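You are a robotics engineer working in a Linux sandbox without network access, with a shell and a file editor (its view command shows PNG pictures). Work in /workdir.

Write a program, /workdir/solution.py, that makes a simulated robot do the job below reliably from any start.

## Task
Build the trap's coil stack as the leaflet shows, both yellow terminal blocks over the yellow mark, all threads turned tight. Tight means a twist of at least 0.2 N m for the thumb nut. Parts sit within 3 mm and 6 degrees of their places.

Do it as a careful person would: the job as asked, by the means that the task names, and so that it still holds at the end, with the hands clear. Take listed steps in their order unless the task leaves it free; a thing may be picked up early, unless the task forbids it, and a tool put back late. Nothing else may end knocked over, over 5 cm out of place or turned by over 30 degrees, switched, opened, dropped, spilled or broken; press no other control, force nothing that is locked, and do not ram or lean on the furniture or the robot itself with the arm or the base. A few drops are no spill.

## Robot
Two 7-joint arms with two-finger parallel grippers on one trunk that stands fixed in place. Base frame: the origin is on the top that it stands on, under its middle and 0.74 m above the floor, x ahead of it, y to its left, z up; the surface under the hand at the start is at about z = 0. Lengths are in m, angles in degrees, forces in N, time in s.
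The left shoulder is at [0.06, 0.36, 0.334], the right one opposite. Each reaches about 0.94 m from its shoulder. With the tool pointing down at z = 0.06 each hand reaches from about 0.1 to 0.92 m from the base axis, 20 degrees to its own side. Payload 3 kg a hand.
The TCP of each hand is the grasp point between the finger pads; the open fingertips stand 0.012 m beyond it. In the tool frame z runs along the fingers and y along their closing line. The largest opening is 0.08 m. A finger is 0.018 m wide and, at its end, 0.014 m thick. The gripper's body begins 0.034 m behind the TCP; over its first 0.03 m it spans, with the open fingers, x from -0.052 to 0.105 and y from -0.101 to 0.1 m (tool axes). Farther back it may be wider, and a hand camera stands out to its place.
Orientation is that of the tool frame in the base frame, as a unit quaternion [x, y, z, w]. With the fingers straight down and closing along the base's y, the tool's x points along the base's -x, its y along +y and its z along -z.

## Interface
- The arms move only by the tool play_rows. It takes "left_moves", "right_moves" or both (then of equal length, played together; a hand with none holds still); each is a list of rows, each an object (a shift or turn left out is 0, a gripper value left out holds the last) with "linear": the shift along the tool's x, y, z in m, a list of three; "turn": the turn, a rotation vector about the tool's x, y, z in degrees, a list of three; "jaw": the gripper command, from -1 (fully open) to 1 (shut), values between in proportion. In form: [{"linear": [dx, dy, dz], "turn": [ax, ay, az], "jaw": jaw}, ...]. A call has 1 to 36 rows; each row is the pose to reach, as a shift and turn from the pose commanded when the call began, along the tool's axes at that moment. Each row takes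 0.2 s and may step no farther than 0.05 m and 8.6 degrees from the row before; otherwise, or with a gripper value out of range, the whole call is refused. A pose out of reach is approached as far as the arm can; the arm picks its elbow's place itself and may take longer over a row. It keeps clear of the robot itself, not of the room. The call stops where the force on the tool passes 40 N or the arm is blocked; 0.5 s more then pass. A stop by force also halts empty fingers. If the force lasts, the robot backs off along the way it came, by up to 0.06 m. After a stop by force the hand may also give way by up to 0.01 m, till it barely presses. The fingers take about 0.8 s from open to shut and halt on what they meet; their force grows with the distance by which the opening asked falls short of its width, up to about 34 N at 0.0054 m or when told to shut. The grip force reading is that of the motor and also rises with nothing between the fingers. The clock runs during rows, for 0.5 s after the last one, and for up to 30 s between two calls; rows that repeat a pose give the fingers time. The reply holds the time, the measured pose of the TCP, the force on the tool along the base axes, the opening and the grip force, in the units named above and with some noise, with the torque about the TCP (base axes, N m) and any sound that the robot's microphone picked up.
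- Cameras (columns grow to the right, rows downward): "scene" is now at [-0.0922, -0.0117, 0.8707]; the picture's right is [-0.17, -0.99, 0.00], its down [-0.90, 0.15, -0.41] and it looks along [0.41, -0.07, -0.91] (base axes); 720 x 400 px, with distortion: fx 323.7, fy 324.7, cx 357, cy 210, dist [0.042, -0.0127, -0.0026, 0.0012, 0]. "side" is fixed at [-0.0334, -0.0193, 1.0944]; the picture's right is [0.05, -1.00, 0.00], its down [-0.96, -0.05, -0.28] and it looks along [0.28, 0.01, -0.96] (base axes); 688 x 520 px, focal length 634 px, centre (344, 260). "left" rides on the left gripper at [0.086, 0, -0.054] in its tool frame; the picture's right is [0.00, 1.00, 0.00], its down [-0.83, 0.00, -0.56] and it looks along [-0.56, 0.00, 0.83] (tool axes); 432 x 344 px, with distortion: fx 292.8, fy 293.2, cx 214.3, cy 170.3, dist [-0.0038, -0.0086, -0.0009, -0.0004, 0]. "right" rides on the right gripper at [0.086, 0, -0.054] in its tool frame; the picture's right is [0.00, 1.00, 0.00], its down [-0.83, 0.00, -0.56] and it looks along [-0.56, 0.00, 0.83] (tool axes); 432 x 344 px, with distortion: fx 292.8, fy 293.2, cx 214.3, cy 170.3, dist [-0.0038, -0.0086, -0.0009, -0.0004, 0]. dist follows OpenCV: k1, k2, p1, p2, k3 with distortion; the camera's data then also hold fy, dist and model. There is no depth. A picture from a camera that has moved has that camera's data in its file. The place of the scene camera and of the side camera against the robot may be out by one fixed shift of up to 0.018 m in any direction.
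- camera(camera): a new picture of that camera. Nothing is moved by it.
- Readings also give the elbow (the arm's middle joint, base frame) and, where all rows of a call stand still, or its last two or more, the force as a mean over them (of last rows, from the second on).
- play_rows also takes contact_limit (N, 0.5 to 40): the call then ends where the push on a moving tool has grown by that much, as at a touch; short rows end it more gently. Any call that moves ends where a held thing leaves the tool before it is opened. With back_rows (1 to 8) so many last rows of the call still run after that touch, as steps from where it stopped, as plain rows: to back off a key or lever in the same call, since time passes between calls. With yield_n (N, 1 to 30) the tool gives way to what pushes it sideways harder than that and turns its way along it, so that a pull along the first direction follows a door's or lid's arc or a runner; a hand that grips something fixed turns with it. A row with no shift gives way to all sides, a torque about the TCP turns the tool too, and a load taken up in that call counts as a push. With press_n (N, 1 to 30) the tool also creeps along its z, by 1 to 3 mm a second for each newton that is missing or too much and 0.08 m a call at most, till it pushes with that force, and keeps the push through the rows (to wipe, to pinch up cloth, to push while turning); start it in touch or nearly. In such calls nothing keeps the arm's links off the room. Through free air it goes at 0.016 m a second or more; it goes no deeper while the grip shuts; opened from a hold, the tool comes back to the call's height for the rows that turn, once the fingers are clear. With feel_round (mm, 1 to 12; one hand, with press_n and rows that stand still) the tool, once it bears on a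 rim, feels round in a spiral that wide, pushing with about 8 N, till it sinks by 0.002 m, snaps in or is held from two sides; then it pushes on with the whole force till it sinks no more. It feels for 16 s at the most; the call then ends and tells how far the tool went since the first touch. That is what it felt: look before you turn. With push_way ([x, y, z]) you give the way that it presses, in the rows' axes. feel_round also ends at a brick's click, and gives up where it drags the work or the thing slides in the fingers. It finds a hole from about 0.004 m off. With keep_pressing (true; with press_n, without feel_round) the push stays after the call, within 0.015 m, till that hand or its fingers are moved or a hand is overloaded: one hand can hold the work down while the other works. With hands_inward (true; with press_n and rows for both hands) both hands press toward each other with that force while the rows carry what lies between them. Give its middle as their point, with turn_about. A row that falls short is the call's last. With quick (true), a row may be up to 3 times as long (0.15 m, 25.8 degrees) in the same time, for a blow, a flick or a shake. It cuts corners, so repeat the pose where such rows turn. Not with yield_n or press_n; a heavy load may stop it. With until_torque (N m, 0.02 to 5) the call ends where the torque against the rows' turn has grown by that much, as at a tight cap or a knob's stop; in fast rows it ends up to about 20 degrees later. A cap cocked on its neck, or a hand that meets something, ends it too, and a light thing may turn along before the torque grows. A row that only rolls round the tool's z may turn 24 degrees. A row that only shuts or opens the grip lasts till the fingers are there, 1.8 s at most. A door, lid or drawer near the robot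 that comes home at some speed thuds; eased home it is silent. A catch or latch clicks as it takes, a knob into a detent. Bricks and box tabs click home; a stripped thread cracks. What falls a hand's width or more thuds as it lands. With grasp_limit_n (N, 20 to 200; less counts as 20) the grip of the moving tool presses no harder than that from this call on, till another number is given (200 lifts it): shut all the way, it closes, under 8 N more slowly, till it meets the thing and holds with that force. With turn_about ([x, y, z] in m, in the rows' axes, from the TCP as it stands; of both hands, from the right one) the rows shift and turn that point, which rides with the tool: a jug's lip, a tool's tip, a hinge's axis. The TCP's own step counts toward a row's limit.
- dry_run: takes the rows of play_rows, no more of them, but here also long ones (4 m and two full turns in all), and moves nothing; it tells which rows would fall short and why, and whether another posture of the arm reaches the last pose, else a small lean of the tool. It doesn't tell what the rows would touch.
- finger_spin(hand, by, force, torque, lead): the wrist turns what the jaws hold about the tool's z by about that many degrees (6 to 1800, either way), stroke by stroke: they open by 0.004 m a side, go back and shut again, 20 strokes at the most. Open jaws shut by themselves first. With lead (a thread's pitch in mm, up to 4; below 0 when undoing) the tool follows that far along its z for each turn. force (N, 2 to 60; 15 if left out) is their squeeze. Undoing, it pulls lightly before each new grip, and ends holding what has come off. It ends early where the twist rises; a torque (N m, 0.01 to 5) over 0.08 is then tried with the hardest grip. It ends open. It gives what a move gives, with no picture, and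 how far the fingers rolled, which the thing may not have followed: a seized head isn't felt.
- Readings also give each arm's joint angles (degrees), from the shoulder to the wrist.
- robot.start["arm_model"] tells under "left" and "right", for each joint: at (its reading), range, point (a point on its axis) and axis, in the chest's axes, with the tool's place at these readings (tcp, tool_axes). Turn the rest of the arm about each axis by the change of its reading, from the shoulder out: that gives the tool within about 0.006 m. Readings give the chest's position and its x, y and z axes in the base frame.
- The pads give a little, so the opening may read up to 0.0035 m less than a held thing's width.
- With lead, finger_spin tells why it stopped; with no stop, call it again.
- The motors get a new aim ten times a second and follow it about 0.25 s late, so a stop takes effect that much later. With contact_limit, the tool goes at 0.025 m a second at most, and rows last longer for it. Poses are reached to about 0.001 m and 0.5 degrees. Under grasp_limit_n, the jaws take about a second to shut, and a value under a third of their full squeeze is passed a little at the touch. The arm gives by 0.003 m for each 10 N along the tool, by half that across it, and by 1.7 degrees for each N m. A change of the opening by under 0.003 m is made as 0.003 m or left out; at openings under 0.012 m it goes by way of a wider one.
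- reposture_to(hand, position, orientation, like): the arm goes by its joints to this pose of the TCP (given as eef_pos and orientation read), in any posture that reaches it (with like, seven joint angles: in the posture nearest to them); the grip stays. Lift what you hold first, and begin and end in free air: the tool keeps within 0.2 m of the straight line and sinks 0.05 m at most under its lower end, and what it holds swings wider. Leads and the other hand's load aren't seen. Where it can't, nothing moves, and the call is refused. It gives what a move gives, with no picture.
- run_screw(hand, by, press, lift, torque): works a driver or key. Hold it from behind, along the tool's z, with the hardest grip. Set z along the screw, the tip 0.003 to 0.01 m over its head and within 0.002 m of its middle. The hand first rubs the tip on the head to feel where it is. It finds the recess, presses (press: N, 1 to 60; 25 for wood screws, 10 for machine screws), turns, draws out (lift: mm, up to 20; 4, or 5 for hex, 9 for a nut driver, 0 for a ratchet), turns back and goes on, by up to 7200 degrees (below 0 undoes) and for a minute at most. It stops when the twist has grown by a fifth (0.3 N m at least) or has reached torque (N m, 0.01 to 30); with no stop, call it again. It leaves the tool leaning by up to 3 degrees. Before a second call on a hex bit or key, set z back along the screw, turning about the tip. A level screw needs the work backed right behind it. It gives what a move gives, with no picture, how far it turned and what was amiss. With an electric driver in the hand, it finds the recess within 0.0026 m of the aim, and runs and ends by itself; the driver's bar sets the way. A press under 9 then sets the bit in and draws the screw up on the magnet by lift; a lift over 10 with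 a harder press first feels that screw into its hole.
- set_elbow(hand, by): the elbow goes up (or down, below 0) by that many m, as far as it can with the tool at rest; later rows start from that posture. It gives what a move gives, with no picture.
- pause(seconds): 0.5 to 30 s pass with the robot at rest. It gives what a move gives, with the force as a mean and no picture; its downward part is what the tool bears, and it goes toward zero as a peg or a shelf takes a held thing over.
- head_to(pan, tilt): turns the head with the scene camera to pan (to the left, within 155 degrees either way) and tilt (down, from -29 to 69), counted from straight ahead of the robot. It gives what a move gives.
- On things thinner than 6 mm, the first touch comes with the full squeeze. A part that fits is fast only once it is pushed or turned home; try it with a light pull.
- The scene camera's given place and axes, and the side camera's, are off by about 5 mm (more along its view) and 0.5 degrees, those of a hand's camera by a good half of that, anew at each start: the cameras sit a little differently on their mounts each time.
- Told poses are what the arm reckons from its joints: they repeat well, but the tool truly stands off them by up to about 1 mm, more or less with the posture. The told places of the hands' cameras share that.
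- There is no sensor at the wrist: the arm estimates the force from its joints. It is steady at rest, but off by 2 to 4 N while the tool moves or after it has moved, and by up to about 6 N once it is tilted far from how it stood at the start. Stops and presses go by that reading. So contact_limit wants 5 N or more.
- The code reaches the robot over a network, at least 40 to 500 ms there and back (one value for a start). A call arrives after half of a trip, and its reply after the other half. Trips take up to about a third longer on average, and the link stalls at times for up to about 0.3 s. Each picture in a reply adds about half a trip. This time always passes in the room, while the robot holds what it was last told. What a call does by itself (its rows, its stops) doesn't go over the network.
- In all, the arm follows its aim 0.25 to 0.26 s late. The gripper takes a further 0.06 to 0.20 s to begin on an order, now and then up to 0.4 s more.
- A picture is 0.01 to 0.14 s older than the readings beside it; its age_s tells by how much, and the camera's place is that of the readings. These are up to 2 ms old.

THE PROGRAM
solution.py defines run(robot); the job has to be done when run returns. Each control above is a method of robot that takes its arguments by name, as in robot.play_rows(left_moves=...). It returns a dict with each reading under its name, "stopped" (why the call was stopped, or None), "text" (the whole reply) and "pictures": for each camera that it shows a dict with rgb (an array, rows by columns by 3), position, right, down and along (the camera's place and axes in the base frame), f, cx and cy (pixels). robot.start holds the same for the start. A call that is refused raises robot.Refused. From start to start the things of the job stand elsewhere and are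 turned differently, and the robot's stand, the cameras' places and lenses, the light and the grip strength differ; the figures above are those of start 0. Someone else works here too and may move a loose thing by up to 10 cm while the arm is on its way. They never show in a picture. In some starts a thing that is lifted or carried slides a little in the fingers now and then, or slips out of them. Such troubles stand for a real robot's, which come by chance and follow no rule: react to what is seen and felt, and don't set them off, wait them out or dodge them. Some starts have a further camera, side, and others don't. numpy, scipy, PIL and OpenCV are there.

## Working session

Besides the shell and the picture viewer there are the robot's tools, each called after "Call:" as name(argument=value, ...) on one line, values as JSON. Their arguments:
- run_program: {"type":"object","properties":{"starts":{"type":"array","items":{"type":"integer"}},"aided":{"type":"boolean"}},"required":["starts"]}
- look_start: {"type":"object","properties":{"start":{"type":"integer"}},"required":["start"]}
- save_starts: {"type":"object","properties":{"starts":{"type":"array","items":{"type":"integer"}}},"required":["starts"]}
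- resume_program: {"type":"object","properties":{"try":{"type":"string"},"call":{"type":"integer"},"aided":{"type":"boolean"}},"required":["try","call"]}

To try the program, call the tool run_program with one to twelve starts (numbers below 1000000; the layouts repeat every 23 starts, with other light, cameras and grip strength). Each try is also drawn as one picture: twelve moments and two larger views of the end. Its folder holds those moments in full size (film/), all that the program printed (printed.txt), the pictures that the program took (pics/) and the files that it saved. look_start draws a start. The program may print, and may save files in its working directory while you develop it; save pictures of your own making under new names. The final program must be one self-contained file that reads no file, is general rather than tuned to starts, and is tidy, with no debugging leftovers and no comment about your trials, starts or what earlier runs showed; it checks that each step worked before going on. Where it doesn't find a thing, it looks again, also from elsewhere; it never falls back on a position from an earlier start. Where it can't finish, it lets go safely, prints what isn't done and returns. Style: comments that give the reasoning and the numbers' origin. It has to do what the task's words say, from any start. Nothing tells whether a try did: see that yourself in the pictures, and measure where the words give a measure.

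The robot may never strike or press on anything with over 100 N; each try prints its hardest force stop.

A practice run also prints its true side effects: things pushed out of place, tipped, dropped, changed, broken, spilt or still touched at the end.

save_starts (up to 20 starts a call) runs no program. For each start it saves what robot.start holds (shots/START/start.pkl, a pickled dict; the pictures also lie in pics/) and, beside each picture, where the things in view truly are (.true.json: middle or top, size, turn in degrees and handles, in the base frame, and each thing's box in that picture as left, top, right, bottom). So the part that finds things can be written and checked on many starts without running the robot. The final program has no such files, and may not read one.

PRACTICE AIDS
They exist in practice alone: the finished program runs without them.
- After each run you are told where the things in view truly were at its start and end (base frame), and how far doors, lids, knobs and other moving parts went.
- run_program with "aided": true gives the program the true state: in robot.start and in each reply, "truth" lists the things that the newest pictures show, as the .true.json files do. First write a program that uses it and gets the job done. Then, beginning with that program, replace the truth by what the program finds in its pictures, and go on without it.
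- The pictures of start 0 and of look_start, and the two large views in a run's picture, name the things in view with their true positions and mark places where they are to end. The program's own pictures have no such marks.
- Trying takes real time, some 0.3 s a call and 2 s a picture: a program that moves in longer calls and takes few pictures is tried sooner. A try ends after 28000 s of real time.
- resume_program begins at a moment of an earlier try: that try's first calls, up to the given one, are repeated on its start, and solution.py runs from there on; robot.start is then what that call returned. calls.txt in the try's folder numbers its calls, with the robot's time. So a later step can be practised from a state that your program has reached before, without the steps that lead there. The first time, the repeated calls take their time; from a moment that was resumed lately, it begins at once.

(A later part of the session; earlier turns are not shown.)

```bash
cd /workdir; cat src/60_job.py
```

```text
# ---------------------------------------------------------------- building

LIFT = 0.07  # the hand looks at a part from this far off its grip, and lifts it that far
HOVER = ROD_TOP * MM + 0.02  # the height of a part's underside for the last look at the rods
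# The hand stands upright if it can; leaning, it gets at parts beside the robot's own columns.
# At either end of this range it would meet the table: with its camera, or with its back.
TILTS = (0, 15, -15, -27, 30, 45, 55)

Pick = collections.namedtuple("Pick", "cost arm thing tilt grasp held joints")
Entry = collections.namedtuple("Entry", "cost joints place drop")


def over(grasp, share=1.0):
    """Where the hand comes from and lifts to: midway between straight up and back along the fingers."""
    way = np.array([0, 0, 1]) - grasp[:3, 2]
    return shift(*way / np.linalg.norm(way) * LIFT * share) @ grasp


def grasps(thing, tilt):
    """The ways to take a part with a hand that leans by tilt: a cost, the tool's pose, and the part in it."""
    kind, lean, low = thing.kind, math.radians(abs(tilt)), 2.5 * MM
    if thing.upright():
        # Hard by a column, a small part can only be had with the fingertips, which stop short of it.
        depths = [(0, kind.tips)] + ([(4 * MM, low), (8 * MM, low)] if tilt == max(TILTS) and kind.small else [])
        ways = [(short / 0.005, thing, thing.pose @ turn("z", hand_turn) @ shift(short, 0, tips))
                for hand_turn in kind.hand_turns for short, tips in depths]
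    elif tilt < 45:  # a toppled part is righted by taking it with one lean and setting it down with the other
        ways = []
    elif thing.lying():  # by the end that is to come up, which for a sleeve is either
        ends = [Thing(kind, thing.middle() @ turn("x", end) @ shift(z=-kind.half[2])) for end in (0, 180)]
        ways = [(0, end, end.footing() @ shift(0.006, 0, low)) for end in ends[:1 if kind is NUT else 2]]
    else:
        ways = [(0, thing, thing.footing() @ turn("z", hand_turn) @ shift(z=low)) for hand_turn in kind.hand_turns]
    # The pads are 17 mm long and 18 mm wide, with their middle 3.5 mm beyond the TCP.
    tool = shift(z=0.0085 * math.cos(lean) + 0.009 * math.sin(lean)) @ DOWN @ turn("y", tilt) @ shift(z=-0.0035)
    return [(cost, tips @ tool, Thing(kind, inv(tips @ tool) @ part.pose)) for cost, part, tips in ways]


def spinnable(nut):
    """A nut has to sit on the hand's axis to be spun."""
    return slant(DOWN @ nut.pose) < 4 and math.hypot(*nut.pose[:2, 3]) < 2.5 * MM


class Job(Bench):
    """Takes the parts and puts them in their places."""

    def choose_pick(self, things, place, tilts=TILTS):
        """The best way to take one of these parts; if a place is given, with the way on to there."""
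        best = None
        for tilt in tilts:
            if best and best.cost < 2.5 + abs(tilt) / 15:  # good enough that more lean cannot pay
                break
            picks = []
            for arm, thing in itertools.product(self.arms, things):
                space = self.space(arm, thing.kind.opening, without=thing)
                for cost, grasp, held in grasps(thing, tilt):
                    found = space.reach(over(grasp), grasp, arm.joints())
                    if found:
                        cost += found[0] + abs(tilt) / 15 + 0.5 * (arm is not self.active) - thing.merit
                        picks.append(Pick(cost, arm, thing, tilt, grasp, held, found[1]))
            entries = {}
            for pick in sorted(picks, key=lambda each: each.cost):
                if place is not None:
                    # A round part sits alike in all of an arm's grips, so one entry tells for all.
                    key = id(pick) if pick.held.kind.period else (pick.arm, *pick.held.pose[:3, 3].round(3))
                    if key not in entries:
                        entries[key] = self.choose_entry(pick.arm, pick.held, place)
                    if entries[key] is None:
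                        continue
                    pick = pick._replace(cost=pick.cost + entries[key].cost / 2)
                if best is None or pick.cost < best.cost:
                    best = pick
        return best

    def choose_entry(self, arm, held, place):
        """The best way to bring a held part down to its place, or None.

        A sleeve is let go a little early, before the rod's tip meets the palm."""
        kind = held.kind
        if kind is NUT and not spinnable(held):
            return None
        space = self.space(arm, kind.opening, held)
        for drop in (0.006, 0.01, 0.016, 0.024, 0.034) if kind is SLEEVE else (0.0,):
            entries = []
            for angle in range(0, 360, kind.period or 15):
                seat = arm.base @ place @ turn("z", angle) @ inv(held.pose)
                found = space.reach(raised(seat, HOVER - place[2, 3]), raised(seat, drop), arm.joints())
                if found:
                    entries.append(Entry(*found, place @ turn("z", angle), drop))
            if entries:
                return min(entries, key=lambda entry: entry.cost)
        return None

    def approach(self, pick):
        """Goes over the part, looks again since it may have been moved, and comes down round it.

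        Gives the part as it will sit in the tool."""
        arm, kind = pick.arm, pick.thing.kind
        if abs(arm.opening - kind.opening) > 2 * MM:
            arm.set_jaws(kind.opening)
        self.travel(arm, pick.joints)
        options = sorted(((size_of(offset(pick.grasp, grasp)), thing, grasp, held)
                          for thing in self.note(arm.view()) if thing.kind is kind
                          for _, grasp, held in grasps(thing, pick.tilt)), key=lambda each: each[0])
        options = [each[1:] for each in options if each[0] < 0.03]
        arm.barred.append(over(pick.grasp))  # not to be tried again if it fails from here
        if not options:
            self.loose = [each for each in self.loose if each is not pick.thing]
            raise Trouble(f"the {kind.name} is not where it was")
        for thing, grasp, held in options:
            way = [over(grasp, 0.5), grasp]
            if self.allows(arm, way, without=thing) and arm.would_reach(way):
                break
        else:
            raise Trouble(f"the {kind.name} needs another grip")
        arm.slide(way[0])
        if arm.feel(grasp) and arm.feel(grasp) and size_of(offset(grasp, arm.aim)) > 2.5 * MM:
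            raise Trouble(f"the fingers met something over the {kind.name}")
        arm.barred.pop()
        self.loose = [each for each in self.loose if each is not thing]
        return held

    def take(self, pick):
        arm, kind = pick.arm, pick.thing.kind
        held = self.approach(pick)
        arm.set_jaws(0, grasp_limit_n=20 if kind is CELL else 200)  # glass gets the gentlest grip
        if not arm.grips(kind):
            raise Trouble(f"the jaws shut to {arm.read('finger_gap') / MM:.0f} mm, which is not a {kind.name}")
        arm.held, self.dropped = held, None
        if arm.slide(over(arm.aim)):
            raise Trouble(f"the {kind.name} caught on something")

    def allows(self, arm, poses, opening=None, without=None):
        """Whether the arm can go straight from pose to pose."""
        path = arm.joints()[None]
        for pose in poses:
            path = np.vstack([path, arm.linkage.follow(path[-1], pose)])
        return self.space(arm, opening, without=without).allows(path)

    def check_grip(self, arm, view):
        """Measures how the part sits in the fingers. It can slide and turn only between the pads.

        It may have slid farther than a fit reaches, so the fit starts from several places."""
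        tool, held = arm.pose(), arm.held
        grooved = not held.kind.period and slant(DOWN @ held.pose) < 5  # the pads' grooves centre it
        spread = spreads(0.15, 0.3, 2, 0.3, 0.3, 0) if grooved else spreads(2, 0.3, 1, 0.3, 1.5, 0.7)
        pose, share = refine(view, held.kind.solids, tool @ held.pose, spread, 2.5 * MM, tool)
        if share < 0.6:
            starts = [shift(x * MM, 0, z * MM) @ turn("y", pitch) @ held.pose
                      for x, z, pitch in itertools.product((0, -4, 4, -9, 9), (0, -4, 4), (0, -7, 7))]
            other = max((refine(view, held.kind.solids, tool @ start, spread, 2.5 * MM, tool) for start in starts),
                        key=lambda each: each[1])
            if other[1] > share + 0.1:
                pose, share = other
        if share < 0.45:
            raise Trouble(f"the {held.kind.name} cannot be made out in the fingers")
        held.pose = inv(tool) @ pose
        view.cover(apply(pose, held.kind.corners))

    def check_base(self, arm, view):
        """The base's pose as seen from here, since the arm's own error changes with its posture."""
        pose, share = refine(view, BASE.solids + self.screens(), arm.base, spreads(1.5, 1.5, 0.5, 0, 0, 0.3), 3.5 * MM)
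        return pose if share > 0.5 else arm.base

    def put(self, arm, entry):
        """Brings the held part over the rods, aims it by sight and lowers it by feel."""
        kind = arm.held.kind
        self.travel(arm, entry.joints)
        rise = HOVER - entry.place[2, 3]
        for _ in range(3):
            view = arm.view()
            self.check_grip(arm, view)
            seat = self.check_base(arm, view) @ entry.place @ inv(arm.held.pose)
            way = [raised(seat, rise - 0.015), raised(seat, entry.drop)]
            if not self.allows(arm, way, kind.opening) or kind is NUT and not spinnable(arm.held):
                raise Trouble(f"the {kind.name} cannot go on as it is held")
            if self.lower(arm, seat, entry):
                return self.let_go(arm, kind, seat, rise)
            print(f"The {kind.name} did not go on; aiming anew.")
            arm.slide(at_height(arm.aim, seat[2, 3] + rise))
        raise Trouble(f"the {kind.name} does not go on")

    def let_go(self, arm, kind, seat, rise):
        """Leaves a part on the stack, a nut only once it is tight, and takes the hand up."""
        arm.held, self.dropped, self.last_seen = None, kind, seat[:3, 3]  # until it is seen in its place
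        if kind is NUT:
            self.tighten(arm, seat)
        arm.set_jaws(kind.opening)
        arm.slide(at_height(arm.aim, seat[2, 3] + rise))

    def lower(self, arm, seat, entry):
        """Lowers the held part over the rods' tips, or into the pocket, and on to its seat."""
        kind = arm.held.kind
        end = 0.006 if kind is NUT else entry.drop  # a nut's thread takes 6 mm over its seat

        def height():
            return arm.pose()[2, 3] - seat[2, 3]

        def down_to(mark, newtons):  # a stop leaves the hand where the rods have drawn it
            return arm.feel(at_height(arm.aim, seat[2, 3] + mark), newtons)

        if kind is CELL:
            self.tuck(arm, seat)
        else:
            tips = ROD_TOP * MM - entry.place[2, 3]
            arm.slide(raised(seat, tips + 0.005))
            # The rods' tips taper over 3.5 mm; a part that stops on them twice is not over its holes.
            if all(down_to(tips - 0.007, 7) and height() > tips - 0.004 for _ in range(2)):
                if not arm.feel_for_hole():
                    return False
        for _ in range(5):  # rubbing can stop it on the way
            before = height()
            if not down_to(end - 1 * MM, 7 if kind in (CELL, NUT) else 12) or height() > before - 0.3 * MM:
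                break
        # Sight gives a part's height in the fingers to 3 mm. A sleeve well on its rod slides down by itself.
        return height() < (0.036 if kind is SLEEVE else end + (2.5 if kind is NUT else 4.5) * MM)

    def tuck(self, arm, seat):
        """Starts the cell into its pocket, which is only 2 mm longer than it.

        One end goes in first, well short of its wall, and is drawn up to that wall. The other
        end is then sure to clear its own wall."""
        cell, held = seat @ arm.held.pose, arm.held.pose
        far = -np.sign(held[0, 0])  # the end away from the camera, so that the camera rises
        corner = shift(far * 0.035)

        def tool(along, height, lean):
            return cell @ shift(far * along, 0, height) @ corner @ turn("y", far * lean) @ inv(held @ corner)

        arm.slide(tool(-3 * MM, 0.015, 6))
        if arm.feel(tool(-3 * MM, 0.006, 6)) and arm.aim[2, 3] > tool(-3 * MM, 0.008, 6)[2, 3]:
            return
        arm.slide(tool(4 * MM, 0.006, 6), 0.001, contact_limit=6)
        along = far * (inv(cell @ corner) @ arm.pose() @ held @ corner)[0, 3]
        arm.feel(tool(along - 0.5 * MM, 0.005, 0))

    def tighten(self, arm, seat):
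        """Spins a nut down its M6 thread (1 mm a turn) until it takes half again the 0.2 N m asked for."""
        for _ in range(8):
            stopped = arm.call("finger_spin", hand=arm.name, by=1800, force=15, torque=0.3, lead=1.0)["stopped"]
            arm.aim = arm.pose()
            if "torque" in (stopped or ""):
                return
            # The hand sinks a little faster than the nut, so it is set back before it meets the plate.
            arm.set_jaws(NUT.opening)
            arm.slide(at_height(arm.aim, seat[2, 3] + 3 * MM))
        raise Trouble("a nut did not come tight")

    def sits(self, arm, view, part):
        """Whether the picture shows the part in its place."""
        place = self.check_base(arm, view) @ part.pose
        pose, share = refine(view, part.kind.solids, place, spreads(0.7, 0.7, 2, 0.5, 0.5, 0.5), 3 * MM)
        error = offset(place, pose)
        return share > 0.45 and np.linalg.norm(error[:3]) < 3.5 * MM and np.linalg.norm(error[3:]) < math.radians(4)

    def verify(self, arm, part):
        """Checks by sight that a part is in its place, from up to three sides."""
        if self.sits(arm, arm.view(), part):
            return True
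        for choice in (1, 2):
            look = self.look_at(apply(self.base, part.pose[:3, 3]), 0.19, choice)
            if look and self.sits(*look, part):
                return True
        return False

    def set_down(self, arm, place):
        """Puts the held part on a free spot, as upright as the hand can, to be taken afresh from there."""
        held, kind = arm.held, arm.held.kind
        tilt = np.clip(math.degrees(math.atan2(held.pose[0, 2], -held.pose[2, 2])), min(TILTS), max(TILTS))
        part = Thing(kind, DOWN @ turn("y", tilt) @ held.pose)
        tool = shift(*-part.footing()[:3, 3]) @ DOWN @ turn("y", tilt)  # with the part on the origin
        space = self.space(arm, kind.opening, held)
        spots = np.array(list(itertools.product(np.arange(0.24, 0.62, 0.04), np.arange(-0.52, 0.53, 0.04), [0.01])))
        room = distances(spots, space.blocks + space.own + space.other) - kind.radius
        cost = np.linalg.norm(spots - arm.aim[:3, 3], axis=1) - 6 * np.minimum(room, 0.07)
        usable = (room > 0.02) & (apply(inv(self.leaflet), spots)[:, 1] < 0) & self.on_mat(spots)
        for x, y, _ in spots[usable][cost[usable].argsort()]:
            seats = [level(x, y, 0, yaw) @ tool for yaw in range(0, 360, 30)]
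            options = [(*found, seat) for seat in seats if (found := space.reach(over(seat), seat, arm.joints()))]
            if options:
                _, joints, seat = min(options, key=lambda each: each[0])
                thing = Thing(kind, seat @ held.pose)
                if thing.upright():  # it settles flat
                    thing.pose = at_height(thing.footing(), 0)
                if place is None or not thing.upright() or self.choose_pick([thing], place, tilts=[0]):
                    break
        else:
            raise Trouble(f"there is no room to set the {kind.name} down")
        self.travel(arm, joints)
        arm.slide(raised(seat, 0.025))
        for _ in range(3):  # until the table bears it
            if not arm.feel(raised(seat, -2 * MM)) or arm.aim[2, 3] < seat[2, 3] + 3 * MM:
                break
        arm.held = None
        arm.set_jaws(kind.opening)
        self.loose.append(thing)
        arm.slide(over(seat))

    def rise(self, arm):
        """Goes straight up off the rods, or out from among the parts the way it came."""
        if arm.shut and not arm.held:
            arm.set_jaws(np.clip(arm.read("finger_gap") + 0.015, 0.03, 0.08))
        if apart(arm.aim, self.base) < 0.17:
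            goal = at_height(arm.aim, HOVER + 0.03)
        else:
            goal = over(arm.aim, (0.085 - arm.aim[2, 3]) / LIFT)
        if goal[2, 3] > arm.aim[2, 3] + 8 * MM:
            arm.slide(goal)

    def attempt(self, kind, place):
        """One go at a step. Gives whether the part is then in its place."""
        things = [thing for thing in self.loose if thing.kind is kind]
        # What has come to lie on the base or the stack is in the way of its fellows.
        things = [thing for thing in things if thing.lowest() > 3 * MM] or things
        threaded = [thing for thing in things if kind is NUT and apart(thing.pose, self.base @ place) < 6 * MM]
        pick = (self.choose_pick(threaded, None, [0]) or self.choose_pick(things, place)
                or self.choose_pick(things, None))
        if pick is None:
            # What is in the way may be only an old or false sighting, so all that is forgotten.
            self.loose = [each for each in self.loose if apart(each.pose, things[0].pose) > 0.1]
            self.last_seen = things[0].pose[:3, 3]
            for arm in self.arms:
                arm.barred.clear()
            raise Trouble(f"neither arm can reach the {kind.name}")
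        arm, self.last_seen = pick.arm, pick.thing.pose[:3, 3]
        if pick.thing in threaded:
            self.let_go(arm, kind, arm.base @ place @ inv(self.approach(pick).pose), HOVER - place[2, 3])
        else:
            self.take(pick)
            entry = self.choose_entry(arm, arm.held, place)
            if entry is None:
                self.set_down(arm, place)
                return False
            self.put(arm, entry)
        if not self.verify(arm, Thing(kind, place)):
            raise Trouble(f"the {kind.name} does not show in its place")
        return True

    def recover(self, kind, place):
        """Frees the hand after some trouble. Gives whether the part has ended in its place after all."""
        arm = self.active
        if arm is None:
            return False
        if arm.lost_at is not None:
            self.dropped, self.last_seen, arm.lost_at = kind, arm.lost_at[:3, 3], None
        self.rise(arm)
        if arm.held:
            self.set_down(arm, place)
        elif self.dropped and self.last_seen is not None:
            there = apart(shift(*self.last_seen), self.base @ place) < 0.05
            if there and kind is not NUT and self.verify(arm, Thing(kind, place)):
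                return True
            self.look_for_parts(self.last_seen, 0.27)
        return False

    def get_ready(self):
        for _ in range(3):
            try:
                return self.survey()
            except Trouble as trouble:
                print(f"Looking again: {trouble}.")
        raise Trouble("the bench could not be surveyed")

    def do_step(self, kind, place):
        self.last_seen, troubled = None, False
        for arm in self.arms:
            arm.barred.clear()
        for _ in range(30):
            try:
                if not troubled and not self.search_for(kind, self.last_seen):
                    break
                if self.recover(kind, place) if troubled else self.attempt(kind, place):
                    self.built.append(Thing(kind, place))
                    self.dropped = None
                    return
                troubled = False
            except Trouble as trouble:
                print(f"Trying again: {trouble}.")
                troubled = True
        raise Trouble(f"the {kind.name} could not be " + ("put on" if troubled else "found"))

    def stand_down(self):
        """Leaves nothing in the hands, and takes them out of the way."""
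        for _ in range(3):
            try:
                if self.active and self.leaflet is not None:
                    self.rise(self.active)
                    if self.active.held:
                        self.set_down(self.active, None)
                return self.park()
            except Trouble as trouble:
                print(f"While standing down: {trouble}.")


def run(robot):
    job = Job(robot)
    try:
        job.get_ready()
        for kind, place in STEPS:
            job.do_step(kind, place)
    except Trouble as trouble:
        print(f"Giving up: {trouble}.")
    job.stand_down()
    missing = [kind.name for kind, _ in STEPS[len(job.built):]]
    print(f"Not put on: {', '.join(missing)}." if missing else "The stack is built and its four nuts are tight.")
```

```bash
cd /workdir; cat src/20_vision.py; cat dev/ed.py dev/wrap.py dev/fake.py build.sh; ls runs | tail -30
```

```text
# ---------------------------------------------------------------- seeing

NEAREST = 0.01  # what is nearer to a camera than this is out of its view


def sample(image, pixels):
    """The image's values at these pixel places (any leading shape)."""
    flat = pixels.astype(np.float32).reshape(len(pixels), -1, 2)
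    values = cv2.remap(image, flat, None, cv2.INTER_LINEAR, borderMode=cv2.BORDER_REPLICATE)
    return values.reshape(pixels.shape[:-1] + image.shape[2:])


def blur(image, sigma):
    return cv2.GaussianBlur(image, (0, 0), sigma)


def edge_field(image, faint):
    """Each pixel's edge as a vector of twice its direction, near 1 long wherever it is not faint.

    So an edge counts the same whatever its contrast and whichever side is the brighter."""
    dx, dy = (cv2.Sobel(image, cv2.CV_32F, *order, scale=1 / 8) for order in ((1, 0), (0, 1)))
    field = np.dstack([(dx * dx - dy * dy).sum(2), 2 * (dx * dy).sum(2)])
    return field / ((dx * dx + dy * dy).sum(2) + faint ** 2)[..., None]


class View:
    """A picture and its camera. mount is the error in the camera's told place, once known."""

    def __init__(self, picture, mount=np.eye(4)):
        self.image = blur(picture["rgb"].astype(np.float32), 0.6)
        self.size = np.array(self.image.shape[1::-1])
        self.focal = np.array([picture["f"], picture.get("fy", picture["f"])])
        self.centre = np.array([picture["cx"], picture["cy"]])
        self.lens = np.array(picture.get("dist", np.zeros(5)), float)
        axes = np.stack([picture[name] for name in ("right", "down", "along")], 1)
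        self.told = frame(Rotation.from_matrix(axes).as_matrix(), picture["position"])
        self.pose = self.told @ mount
        self.open = np.zeros(self.image.shape[:2], np.float32)  # 1 where nothing known is in the way
        self.open[3:-3, 3:-3] = 1
        self.logs = np.log(self.image + 4)
        self.colour = self.logs @ np.array([[1, 0, 0], [-1, -1, 1], [0, 1, 0]], np.float32)

    def pixels(self, points):
        """Where points given in the camera's own frame show (OpenCV's lens model, kept to where it holds)."""
        plain = points[..., :2] / np.maximum(points[..., 2:], NEAREST)
        x, y = np.moveaxis(np.clip(plain, -1.3, 1.3), -1, 0)
        k1, k2, p1, p2, k3 = self.lens
        r2 = x * x + y * y
        k = r2 * (k1 + r2 * (k2 + r2 * k3))
        bent = np.stack([x * k + 2 * p1 * x * y + p2 * (r2 + 2 * x * x),
                         y * k + 2 * p2 * x * y + p1 * (r2 + 2 * y * y)], -1)
        return (plain + bent) * self.focal + self.centre

    def project(self, points):
        return self.pixels(apply(inv(self.pose), points))

    def on_plane(self, pixels, height):
        """Where these pixels meet a level plane."""
        matrix = np.array([[self.focal[0], 0, self.centre[0]], [0, self.focal[1], self.centre[1]], [0, 0, 1]])
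        rays = cv2.undistortPoints(np.array(pixels, float).reshape(-1, 1, 2), matrix, self.lens)[:, 0]
        rays = np.c_[rays, np.ones(len(rays))] @ self.pose[:3, :3].T
        return self.pose[:3, 3] + rays * (height - self.pose[2, 3]) / np.minimum(rays[:, 2:], -1e-3)

    def shows(self, points):
        return sample(self.open, self.project(points)) > 0.99

    def patch(self, corners):
        """The pixels behind which the convex thing with these corners lies; it may reach past the camera."""
        points = apply(inv(self.pose), corners)
        front, back = points[points[:, 2] > NEAREST], points[points[:, 2] <= NEAREST]
        cuts = [a + (b - a) * (NEAREST - a[2]) / (b[2] - a[2]) for a in front for b in back]
        mask = np.zeros(self.open.shape, np.uint8)
        if len(front):
            hull = cv2.convexHull(self.pixels(np.vstack([front, *cuts])).round().astype(np.int32))
            cv2.fillConvexPoly(mask, hull, 1)
        return mask > 0

    def cover(self, corners):
        self.open[cv2.dilate(self.patch(corners).astype(np.uint8), np.ones((5, 5))) > 0] = 0

    def keep_to(self, wanted):
        """Leaves out the pixels that look at places on the table which are not wanted."""
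        coarse = np.dstack(np.meshgrid(*(np.arange(2, length, 4) for length in self.size)))
        keep = wanted(self.on_plane(coarse, 0.01)).reshape(coarse.shape[:2]).astype(np.float32)
        self.open *= cv2.resize(keep, tuple(self.size), interpolation=cv2.INTER_NEAREST)

    def mat(self):
        """1 on the mat: the greenest of what shows, and all that joins on to it without an edge.

        Glare and shadow change the mat's colour as much as a part does, but softly."""
        red, blue, _ = np.moveaxis(blur(self.colour, 1.0), 2, 0)
        purple = np.where(np.abs(blue) < 0.55, red + 0.25 * blue, 1)
        green = purple < np.percentile(purple[self.open > 0], 5) + 0.15
        rough = np.linalg.norm(blur(self.logs, 1.2) - blur(self.logs, 2.5), axis=2)
        smooth = ((rough < 0.008 + 2.5 * np.median(rough)) * self.open).astype(np.uint8)
        _, patches = cv2.connectedComponents(cv2.morphologyEx(cv2.erode(smooth, np.ones((3, 3))), cv2.MORPH_OPEN, np.ones((7, 7))))
        greenness = np.bincount(patches.ravel(), green.ravel()) / np.bincount(patches.ravel())
        return (green | ((greenness > 0.1)[patches] & (patches > 0))).astype(np.float32)

    def tints(self):
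        """Each pixel's colour less that of the mat round it, which takes out the light's colour."""
        weight = cv2.erode(self.mat * self.open, np.ones((5, 5)))[..., None]
        small = cv2.resize(np.dstack([self.colour * weight, weight]), None, fx=1 / 8, fy=1 / 8,
                           interpolation=cv2.INTER_AREA)
        small = blur(small, 2) + 0.02 * blur(small, 8) + 1e-4 * small.mean((0, 1))
        return self.colour - cv2.resize(small[..., :3] / (small[..., 3:] + 1e-12), tuple(self.size))

    def strange(self):
        """From 0 on the mat to 1 on other things. Brightness counts least, because of shadows."""
        return np.clip(np.linalg.norm(self.tints * np.float32([16, 7, 2.5]), axis=2) - 1, 0, 1)

    def edges_near(self, pose, solids, window):
        """For points on a shape's edges, the picture's strongest edge within a window (pixels).

        Gives the points, where their edges are, the normals there, and which have an edge at all.
        The pose is that of the shape in the camera's frame."""
        eye = inv(pose)[:3, 3]
        points, ways = outline(solids, eye, 7 * np.linalg.norm(eye) / self.focal[0])
        at = self.pixels(apply(pose, points))
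        along = self.pixels(apply(pose, points + ways * 1e-4)) - at
        length = np.linalg.norm(along, axis=1)
        usable = (sample(self.open, at) > 0.99) & (length > 0.3 * np.median(length))  # not seen end-on
        if not usable.any():
            return points[usable], at[usable], at[usable], usable[usable]
        points, at, along = points[usable], at[usable], (along / (length[:, None] + 1e-12))[usable]
        normal = along[:, ::-1] * [1, -1]
        steps = np.arange(-window - 1, window + 1.01, 0.25)
        lines = at[:, None] + steps[:, None] * normal[:, None]
        profile = sum(sample(self.image, lines + k * along[:, None]) for k in (-1, 0, 1)) / 3
        slope, steps = np.linalg.norm(profile[:, 4:] - profile[:, :-4], axis=2), steps[2:-2]
        peak = (slope[:, 1:-1] >= slope[:, 2:]) & (slope[:, 1:-1] >= slope[:, :-2])
        merit = peak * slope[:, 1:-1] * np.exp(-(steps[1:-1] / window) ** 2)
        rows, best = np.arange(len(points)), merit.argmax(1) + 1
        before, top, after = (slope[rows, best + k] for k in (-1, 0, 1))
        place = steps[best] + 0.125 * (before - after) / np.minimum(before - 2 * top + after, -1e-6)
        clear = peak.any(1) & (top > 1.5 + 0.03 * profile.mean((1, 2)))  # above the picture's grain
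        return points, at + place[:, None] * normal, normal, clear


def fit(views, solids, placing, spread, window):
    """Finds the numbers for which a shape's edges lie best on the edges in the pictures.

    placing(numbers, view) is the shape's pose in that camera's frame; the numbers are expected
    to be 0, give or take spread. Gives them, and the share of edge points that then have an edge
    within a pixel."""
    spread = np.array(spread, float)
    numbers = np.zeros(len(spread))
    for width in np.geomspace(max(window, 2), 1.5, 6):
        matches = [view.edges_near(placing(numbers, view), solids, width) for view in views]
        clear = np.concatenate([match[3] for match in matches])
        if clear.sum() < 8:
            return numbers, 0.0

        def misses(trial):
            return np.concatenate([((view.pixels(apply(placing(trial, view), points)) - at) * normal).sum(1)
                                   for view, (points, at, normal, _) in zip(views, matches)])[clear]

        miss = misses(numbers)
        slopes = np.stack([(misses(numbers + step) - miss) / 0.01 for step in np.diag(spread) * 0.01], 1)
        change = np.zeros(len(spread))
        for _ in range(5):  # least squares with Cauchy weights, so that stray edges count little
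            weight = 1 / (1 + ((miss + slopes @ change) / (width / 3)) ** 2) / (width / 2) ** 2
            change = -np.linalg.solve(slopes.T * weight @ slopes + np.eye(len(spread)),
                                      slopes.T * weight @ miss + numbers / spread)
        numbers = numbers + change * spread
    return numbers, (np.abs(misses(numbers)) < 1).sum() / len(clear)


def spreads(x, y, z, about_x, about_y, about_z):
    """Spreads for fit, from mm and degrees."""
    return np.r_[np.array([x, y, z]) * MM, np.radians([about_x, about_y, about_z])] + 1e-6


def refine(view, solids, pose, spread, leeway, axes=None):
    """The pose near the given one that suits the picture, and the share of its edges that were found.

    Edges are sought up to leeway (m) away. The spreads count in the frame axes, or in the pose's own."""
    axes = pose if axes is None else axes
    before, after = inv(view.pose) @ axes, inv(axes) @ pose
    window = leeway * view.focal[0] / np.linalg.norm((before @ after)[:3, 3])
    numbers, share = fit([view], solids, lambda six, _: before @ nudge(six) @ after, spread, window)
    return axes @ nudge(numbers) @ after, share


def search(view, alike, half, height):
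    """Level poses at which an outline (half sizes; one for a circle) of a part's colour shows, best first.

    The picture is redrawn from above on the outline's plane, and there the outline is tried at
    every place and turn: edges along it, the colour inside it and not round it."""
    cell = float(max(max(half) / 22, (view.pose[2, 3] - height) / view.focal[0], 0.8 * MM))
    border = view.on_plane(np.array(list(itertools.product((0, 0.5, 1), repeat=2))) * view.size, height)[:, :2]
    reach = 1.8 * view.pose[2, 3]  # up to 60 degrees aslant
    low, high = np.clip([border.min(0), border.max(0)], view.pose[:2, 3] - reach, view.pose[:2, 3] + reach)
    margin = int(1.15 * np.linalg.norm(half) / cell) + 6
    xs, ys = (np.arange(a - margin * cell, b + margin * cell, cell) for a, b in zip(low, high))
    pixels = view.project(np.dstack([*np.meshgrid(xs, ys), np.full((len(ys), len(xs)), height)]))
    shown = sample(view.open, pixels)
    tinted = sample(alike, pixels) * shown
    # Only where there is some of the colour is the costly part done.
    some = cv2.blur(tinted, (int(1.6 * min(half) / cell),) * 2) > 0.15
    _, _, boxes, _ = cv2.connectedComponentsWithStats(cv2.dilate(some.astype(np.uint8), np.ones((5, 5))))
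    grid = np.dstack(np.meshgrid(*[np.arange(-margin, margin + 1) * cell] * 2))
    yaws = np.arange(0, 180, math.degrees(2.5 * cell / max(half))) if len(half) == 2 else [0]
    stencils = [stencil(grid @ spin("z", math.radians(yaw))[:2, :2], half, cell, yaw) for yaw in yaws]
    found = []
    for left, top, width, depth, _ in boxes[1:]:
        left, top = max(left - margin, 0), max(top - margin, 0)
        area = np.s_[top:top + depth + 2 * margin, left:left + width + 2 * margin]
        if min(shown[area].shape) <= 2 * margin:
            continue
        layers = np.dstack([edge_field(sample(view.logs, pixels[area]), 0.03) * shown[area][..., None], tinted[area]])
        scores = np.array([cv2.matchTemplate(layers, each, cv2.TM_CCORR) for each in stencils])
        best = scores.max(0)
        peaks = (best == cv2.dilate(best, np.ones((9, 9)))) & (best > 0.5)
        for row, column in np.argwhere(peaks):
            pose = level(xs[left + margin + column], ys[top + margin + row], 0, yaws[scores[:, row, column].argmax()])
            found.append((best[row, column], pose))
    return [pose for _, pose in sorted(found, key=lambda each: -each[0])]


def stencil(grid, half, cell, yaw):
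    """Weights for edge_field and likeness that score about 2 on a perfect outline."""
    if len(half) == 1:
        outside, facing = np.linalg.norm(grid, axis=2) - half[0], np.arctan2(grid[..., 1], grid[..., 0])
    else:
        beyond = np.abs(grid) - half
        outside, facing = beyond.max(2), beyond.argmax(2) * np.pi / 2 + math.radians(yaw)
    rim = np.exp(-(outside / (1.2 * cell)) ** 2)
    inside = (outside < 0) & (outside > -0.5 * min(half))
    around = (outside > 2 * cell) & (outside < 6 * cell)
    return np.dstack([np.cos(2 * facing) * rim / rim.sum(), np.sin(2 * facing) * rim / rim.sum(),
                      inside / inside.sum() - 0.7 * around / around.sum()]).astype(np.float32)


def likeness(view, kind, lenient):
    """From 0 to 1, how well each pixel's colour suits the kind.

    Small parts are of metal or glass and mirror what is round them. So from close by, where
    their shape tells enough, it pays to be lenient: any colour but the mat's counts for something."""
    suits = np.exp(-(((view.tints - kind.tint) / kind.spread) ** 2).sum(2) / 4)
    least = 0.45 if lenient else 0
    return ((least + (1 - least) * suits) * view.strange).astype(np.float32)


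def resemblance(view, kind, pose, alike, amiss):
    """From 0 to 1: the part's colour shows on it, nothing amiss round it, and enough of it is in view."""
    eye = apply(inv(pose), view.pose[:3, 3])
    rim = view.project(apply(pose, outline(kind.solids, eye, 0.004)[0]))
    margin = 3 + 0.1 * np.ptp(rim, axis=0).max()
    pixels = np.dstack(np.meshgrid(*np.linspace(rim.min(0) - margin, rim.max(0) + margin, 48).T))
    behind = apply(inv(pose), view.on_plane(pixels, -0.03))
    hit = np.array([solid.hides(behind, eye).reshape(48, 48) for solid in kind.solids])
    shown, body = sample(view.open, pixels) > 0.99, hit.any(0)
    wide, narrow = (cv2.dilate(body.astype(np.uint8), np.ones((size, size))) for size in (9, 3))
    own, around = hit[0] & ~hit[1:].any(0) & shown, (wide > narrow) & shown
    if own.sum() < 10 or around.sum() < 10 or shown[body].mean() < 0.65:
        return 0.0
    return sample(alike, pixels)[own].mean() * (1 - sample(amiss, pixels)[around].mean())


def best_fit(view, kind, starts, spread, leeways, axes=None):
    """The best of several fits, each from another pose or with another leeway."""
    return max((refine(view, kind.solids, start, spread, leeway, axes) for start in starts for leeway in leeways),
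               key=lambda each: each[1])


def right_way_round(view, kind, pose):
    """An outline leaves two turns, and the yellow patch tells them apart. Gives None if it does not."""
    turns = [pose, pose @ turn("z", 180)]
    patch = (np.array(kind.yellow) + np.outer(range(-8, 9, 2), (1, 0, 0))) * MM
    spots = np.array([apply(each, patch) for each in turns])
    yellowness = np.median(-sample(view.tints, view.project(spots))[..., 1], 1)
    yellowness[view.shows(spots).mean(1) < 0.7] = 0.25  # out of sight: between yes and no
    return turns[yellowness.argmax()] if abs(yellowness[0] - yellowness[1]) > 0.15 else None


def candidates(view, kind, toppled=False):
    """Where a part of this kind may lie on the table; with toppled, also on its side or its head."""
    alike = likeness(view, kind, lenient=kind.small and view.pose[2, 3] < 0.22)
    for rest, half, height in kind.rests if toppled else kind.rests[:1]:
        for footing in search(view, alike, half, height)[:kind.count + 2]:
            footing = right_way_round(view, kind, footing) if kind.yellow else footing
            if footing is not None:
                pose, share = best_fit(view, kind, [footing @ rest], spreads(4, 4, 0, 0, 0, 5 * (len(half) - 1)),
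                                       [3 * MM] if kind.small else [3 * MM, 7 * MM], footing)
                # From aslant a toppled part looks much like a standing one, which is the likelier.
                odds = 1 if slant(rest) < 45 else 0.85
                yield Thing(kind, pose, share, odds * share * resemblance(view, kind, pose, alike, view.strange))


def perched(view, kind):
    """Where a dropped part may have come to rest on other things, at any height up to the rods' tips.

    Its size in the picture tells how high it is. A long part may lean, so its fit starts from many leans."""
    alike = likeness(view, kind, lenient=False)
    leans = [turn("z", way) @ turn("x", lean) @ turn("z", -way)
             for lean, ways in ((0, 1), (11, 6), (24, 10)) for way in np.arange(ways) * 360 / ways]
    spread = spreads(10, 10, 12, *[8 if kind.period else 1] * 2, 5)
    for floor, (rest, half, height) in itertools.product((0.01, 0.04, 0.07, 0.1), kind.rests):
        for footing in search(view, alike, half, floor + height)[:4 if kind.small else 1]:
            footing = raised(footing, floor)
            starts = [footing @ lean @ rest for lean in (leans if kind.period else leans[:1])]
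            pose, _ = best_fit(view, kind, starts, spread, [0.1 * kind.radius + 2 * MM], footing)
            pose = right_way_round(view, kind, pose) if kind.yellow else pose
            if pose is not None:
                pose, share = refine(view, kind.solids, pose, spread, 2.5 * MM, footing)
                if share > 0.5:
                    yield Thing(kind, pose, share, 0.75 * share * resemblance(view, kind, pose, alike, alike / 2))


def sightings(view, things, expected=()):
    """Those candidates that are real. Where they overlap, plates win, and then merit.

    Odd light can spoil a part's colour, so where one is expected its edges are enough."""
    found, taken = [], np.zeros(view.open.shape, bool)
    for thing in sorted(things, key=lambda each: (each.kind.small and each.lowest() < 3 * MM, -each.merit)):
        due = any(each.kind is thing.kind and apart(each.pose, thing.pose) < 0.015 for each in expected)
        if thing.merit > 0.22 or due and thing.merit > 0.05 and thing.share > 0.6:
            patch = view.patch(apply(thing.pose, thing.kind.solids[0].corners()))
            if taken[patch].mean() < 0.25:
                found.append(thing)
                taken |= patch
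    return found


def find_leaflet(view):
    """The level pose of the leaflet's lower edge, or None.

    Every place and turn before the robot is tried: the board's outline has to lie on edges,
    with mat in front of it and none on it."""
    field, mat = blur(edge_field(view.logs, 0.04), 2.5), blur(view.mat, 2)
    points, ways = outline(LEAFLET, np.array([0, 0.16, 1]), 0.035)
    points, ahead = apply(LEAFLET_LEAN, points), apply(LEAFLET_LEAN, points + ways * 0.01)
    across = np.linspace(-0.2, 0.2, 9)
    before = np.c_[across, np.full(9, -0.02), np.zeros(9)]
    board = apply(LEAFLET_LEAN, np.array([(x, y, 0) for x in across for y in (0.02, 0.1)]))
    places = np.array(list(itertools.product(np.arange(0.2, 0.75, 0.01), np.arange(-0.45, 0.45, 0.012), [0])))
    best = (-1, None)
    for yaw in range(-155, -24, 2):
        def seen(where, some):
            return view.project(where[:, None] + apply(turn("z", yaw), some))

        likely = places[sample(mat, seen(places, before)).mean(1) - sample(mat, seen(places, board)).mean(1) > 0.6]
        if len(likely):
            at = seen(likely, points)
            dx, dy = np.moveaxis(seen(likely, ahead) - at, 2, 0)
            facing = 2 * np.arctan2(dx, -dy)
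            score = (sample(field, at) * np.dstack([np.cos(facing), np.sin(facing)])).sum(2).mean(1)
            best = max(best, (score.max(), level(*likely[score.argmax()], yaw)), key=lambda each: each[0])
    if best[1] is None:
        return None
    pose, share = refine(view, LEAFLET, best[1] @ LEAFLET_LEAN, spreads(15, 15, 5, 1.5, 0.5, 3), 0.02, best[1])
    edge = pose @ inv(LEAFLET_LEAN)
    return level(*edge[:2, 3], 0, heading(edge)) if share > 0.45 else None
def sub(f,a,b,n=1):
    s=open(f).read(); assert s.count(a)>=1,(f,a); open(f,'w').write(s.replace(a,b) if n==0 else s.replace(a,b,n))
def between(f,a,b,new):
    s=open(f).read(); i=s.index(a); j=s.index(b,i) if b else len(s); open(f,'w').write(s[:i]+new+s[j:])
H,P,V,K,A,B,J=['/workdir/src/'+n+'.py' for n in('00_head','10_parts','20_vision','30_kin','40_arm','50_bench','60_job')]; W='/workdir/dev/wrap.py'


# ================================================================ development wrapper
import pickle as _pk, time as _tm, traceback as _tb
np.set_printoptions(precision=2, suppress=True, linewidth=200)
_LOG = open("log.txt", "w"); _S = dict(job=None, n=0, t0=_tm.time(), t=0.0)
def log(*a): print(f"[{_S['t']:6.1f}|{_tm.time()-_S['t0']:6.0f}]", *a, file=_LOG, flush=True)
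def six(a, b): return (offset(a, b) * [1e3, 1e3, 1e3, 57.3, 57.3, 57.3]).round(2)
def state(job):
    return dict(dropped=job.dropped and job.dropped.name, base=job.base, leaflet=job.leaflet, head_error=job.head_error, active=job.active and job.active.name,
                loose=[(t.kind.name, t.pose, t.merit) for t in job.loose], built=[(t.kind.name, t.pose) for t in job.built],
                arms={a.name: dict(mount=a.mount, base=a.base, aim=a.aim, opening=a.opening, held=a.held and (a.held.kind.name, a.held.pose)) for a in job.arms})
def _short(s): return s.replace('the force on the tool changed by as much as was asked', 'TOUCH').split('; the commanded')[0].replace('stopped in ', '').replace(' (left hand)', '').replace(' (right hand)', '')[:140]
class Proxy:
    def __init__(s, r): s._r = r; s.start = r.start; s.Refused = r.Refused
    def __getattr__(s, name):
        def call(**kw):
            try: r = getattr(s._r, name)(**kw)
            except s.Refused as e: log("REFUSED", name, e, *([np.round(_S['job'].arms[0].readings[kw['hand']+'_joint angles']), '->', np.round(kw['like'])] if 'like' in kw else [])); raise
            _S['t'] = r.get('time_s', _S['t']); _S['n'] += 1
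            if name == 'dry_run':
                _S['n'] -= 1
                if 'fall short' in r['text']: log('DRY', r['text'][:170])
            elif name == 'camera':
                pic = _S['pic'] = r['pictures'][kw['camera']]
                _pk.dump(dict(pic=pic, reply={**{k: v for k, v in _S['job'].arms[0].readings.items() if k != 'pictures'}, **{k: v for k, v in r.items() if k != 'pictures'}}, state=state(_S['job'])), open(f"v{_S['n']:03d}.pkl", 'wb'))
                log(f"#{_S['n']} camera", kw['camera'])
            else:
                h = kw.get('hand') or ('left' if 'left_moves' in kw else 'right')
                opts = {k: v for k, v in kw.items() if k not in ('hand', 'position', 'orientation', 'like', 'left_moves', 'right_moves')}
                dq = f"dq={np.abs(np.array(r[h+'_joint angles'])-kw['like']).max():.1f} q={np.round(kw['like'])}" if 'like' in kw else ''
                log(f"#{_S['n']} {name[:6]} {h[0]} {opts or ''} p={np.round(np.array(r[h+'_eef_pos'])*1e3,1)} F={r[h+'_contact_force']} gap={r[h+'_finger_gap']*1e3:.1f}/{r[h+'_finger_force']} {dq} {r.get('fingers rolled','')} {_short(r['stopped'] or '')}", *[l for l in r['text'].split('\n') if 'sound' in l or 'heard' in l or 'felt' in l])
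            return r
        return call
def _spy(owner, name, show):
    f = getattr(owner, name)
    def g(*a, **k):
        t = _tm.time(); r = f(*a, **k); s = show(r, *a, **k)
        if s is not None: log(f"  {name} ({_tm.time()-t:.1f}s)", s)
        return r
    setattr(owner, name, g)
_refine = refine
def refine(view, solids, pose, spread, leeway, axes=None):
    import sys; r = _refine(view, solids, pose, spread, leeway, axes); who = sys._getframe(1).f_code.co_name
    if who not in ('candidates','perched','check_grip','<genexpr>','<listcomp>'):
        ax = pose if axes is None else axes
        log(f"  refine {who}", six(ax, r[0] @ inv(pose) @ ax), f"share {r[1]:.2f}")
    return r
_spy(Bench, 'note', lambda r, *a: '; '.join(f"{t.kind.name.split()[0 if 'coil' in t.kind.name or 'clamp' in t.kind.name else -1]}{f'(s{slant(t.pose):.0f} z{t.lowest()*1e3:.0f})' if slant(t.pose) > 1 or abs(t.lowest()) > .001 else ''} {t.middle()[0,3]*1e3:.1f},{t.middle()[1,3]*1e3:.1f},{heading(t.footing()):.0f} m{t.merit:.2f}" for t in r))
_spy(Bench, 'calibrate', lambda r, s, arm: f"{arm.name} mount {six(np.eye(4), arm.mount)} base {arm.base[:2,3]*1e3} {heading(arm.base):.2f}")
_spy(Job, 'choose_pick', lambda r, *a, **k: r and f"{r.arm.name} {r.thing.kind.name} at {r.thing.pose[:2,3]*1e3} tilt {r.tilt} cost {r.cost:.2f}")
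import sys as _sys
_spy(Job, 'choose_entry', lambda r, *a: None if _sys._getframe(2).f_code.co_name == 'choose_pick' else r and f"cost {r.cost:.2f} turn {heading(r.place):.0f} drop {r.drop}" or 'NONE')
_spy(Space, 'route', lambda r, *a, **k: 'NONE' if r is None else f"{len(r)} postures" if len(r) > 2 else None)
_cg = Job.check_grip
def _cg2(self, arm, view):
    old = arm.held.pose.copy(); _cg(self, arm, view); t = arm.pose()
    sh = _refine(View(_S['pic'], arm.mount), arm.held.kind.solids, t @ arm.held.pose, spreads(0,0,0,0,0,0), 0.001, t)[1]
    log("  grip", arm.held.kind.name, six(np.eye(4), arm.held.pose @ inv(old)), f"share~{sh:.2f}")
Job.check_grip = _cg2
_print = print
def print(*a, **k):
    _print(*a, **k)
    if 'file' not in k: log("PRINT", *a)
_init = Bench.__init__
def _init2(self, robot): _init(self, robot); _S['job'] = self
Bench.__init__ = _init2
_run = run
def run(robot):
    try: _run(Proxy(robot))
    except Exception: print(_tb.format_exc())
    print(f"end t={_S['t']:.0f} real={_tm.time()-_S['t0']:.0f}")
# offline planning test: a Job with true poses and a kinematic stand-in for the robot
exec(open('/workdir/dev/lib.py').read())
class Fake:
    class Refused(Exception): pass
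    def __init__(s,layout): s.start=pickle.load(open(f'/workdir/shots/{layout}/start.pkl','rb'))
def true_base(layout):
    b=pickle.load(open('/workdir/dev/bases.pkl','rb'))[layout%23]
    xs=min((.35,.30),key=lambda x:abs(x-b[0,3])); ys=.135 if layout%23==12 else round(b[1,3]/.05)*.05
    return level(xs,ys,0,-135 if layout%23==12 else -90)
def make(layout):
    j=Job(Fake(layout)); T=truth(layout); K={k.name:k for k in KINDS}
    lf=[t for t in T if t['name']=='leaflet'][0]
    def setq(a,q): a.readings[a.name+'_joint angles']=list(q)
    j.setq=setq; j.moves=[]
    def swing(a):
        def f(q): j.moves.append(np.abs(q-a.joints()).max()); setq(a,q); return True
        return f
    for a in j.arms: a.swing=swing(a)
    for a in j.arms: a.parked=FOLDED.copy(); setq(a,FOLDED)
    j.leaflet=level(*lf['centre'][:2],0,lf['yaw'])@shift(y=-.0965); j.base=true_base(layout)
    for a in j.arms: a.base=j.base
    j.loose=[Thing(K[t['name']],level(*t['centre'][:2],0,t['yaw'] if K[t['name']].period else 0)) for t in T if t['name'] in K]
    return j
if __name__=='__main__':
  for layout in map(int,sys.argv[1:]):
    t0=time.time(); j=make(layout); out=[]
    for a in j.arms:
        o=j.viewpoints(a,j.base[:3,3]+[0,0,.03],.28); out.append(f'views {len(o)}')
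    for kind,place in STEPS:
        things=[t for t in j.loose if t.kind is kind]
        if not things: out.append('?'); j.built.append(Thing(kind,place)); continue
        try:
            p=j.choose_pick(things,place); relay=''
            if p is None: p=j.choose_pick(things,None); relay='RELAY'
            if p is None: out.append(kind.name+' NONE'); j.loose.remove(things[0]); j.built.append(Thing(kind,place)); continue
            a=p.arm; a.opening=kind.opening; j.travel(a,p.joints); j.loose.remove(p.thing); a.held=p.held; e=None
            if not relay: e=j.choose_entry(a,p.held,place); j.travel(a,e.joints)
            a.held=None
            out.append(f"{kind.name.split()[0 if 'coil' in kind.name else -1][:3]}:{a.name[0]}{p.tilt or ''}{'s%.0f'%(1e3*np.linalg.norm(p.held.pose[:3,3])) if p.tilt==55 else ''}/{p.cost:.1f}"+(f"/{e.cost:.1f}"+(f"/d{e.drop*1e3:.0f}" if e.drop else '') if e else relay))
        except Trouble as tr: out.append(f'{kind.name} TROUBLE {tr}'); a.held=None; j.setq(a,a.parked)
        j.built.append(Thing(kind,place))
    print(layout,f'{time.time()-t0:.0f}s',len(j.moves),' '.join(out),flush=True)
#!/bin/sh
# ./build.sh [extra dev files]  |  ./build.sh final
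cd /workdir
if [ "$1" = final ]; then cat src/*.py > solution.py; else cat src/*.py dev/wrap.py "$@" > solution.py; fi
python -m py_compile solution.py && rm -rf __pycache__; wc -l solution.py
014_start4
014_start5
014_start6
014_start7
014_start9
015_start1
015_start12
015_start16
015_start20
015_start4
015_start9
016_start1
016_start11
016_start18
016_start3
017_start11
018_start1
018_start11
019_start116
019_start117
019_start118
019_start123
019_start126
019_start127
019_start129
019_start130
019_start132
019_start133
019_start134
019_start135
```

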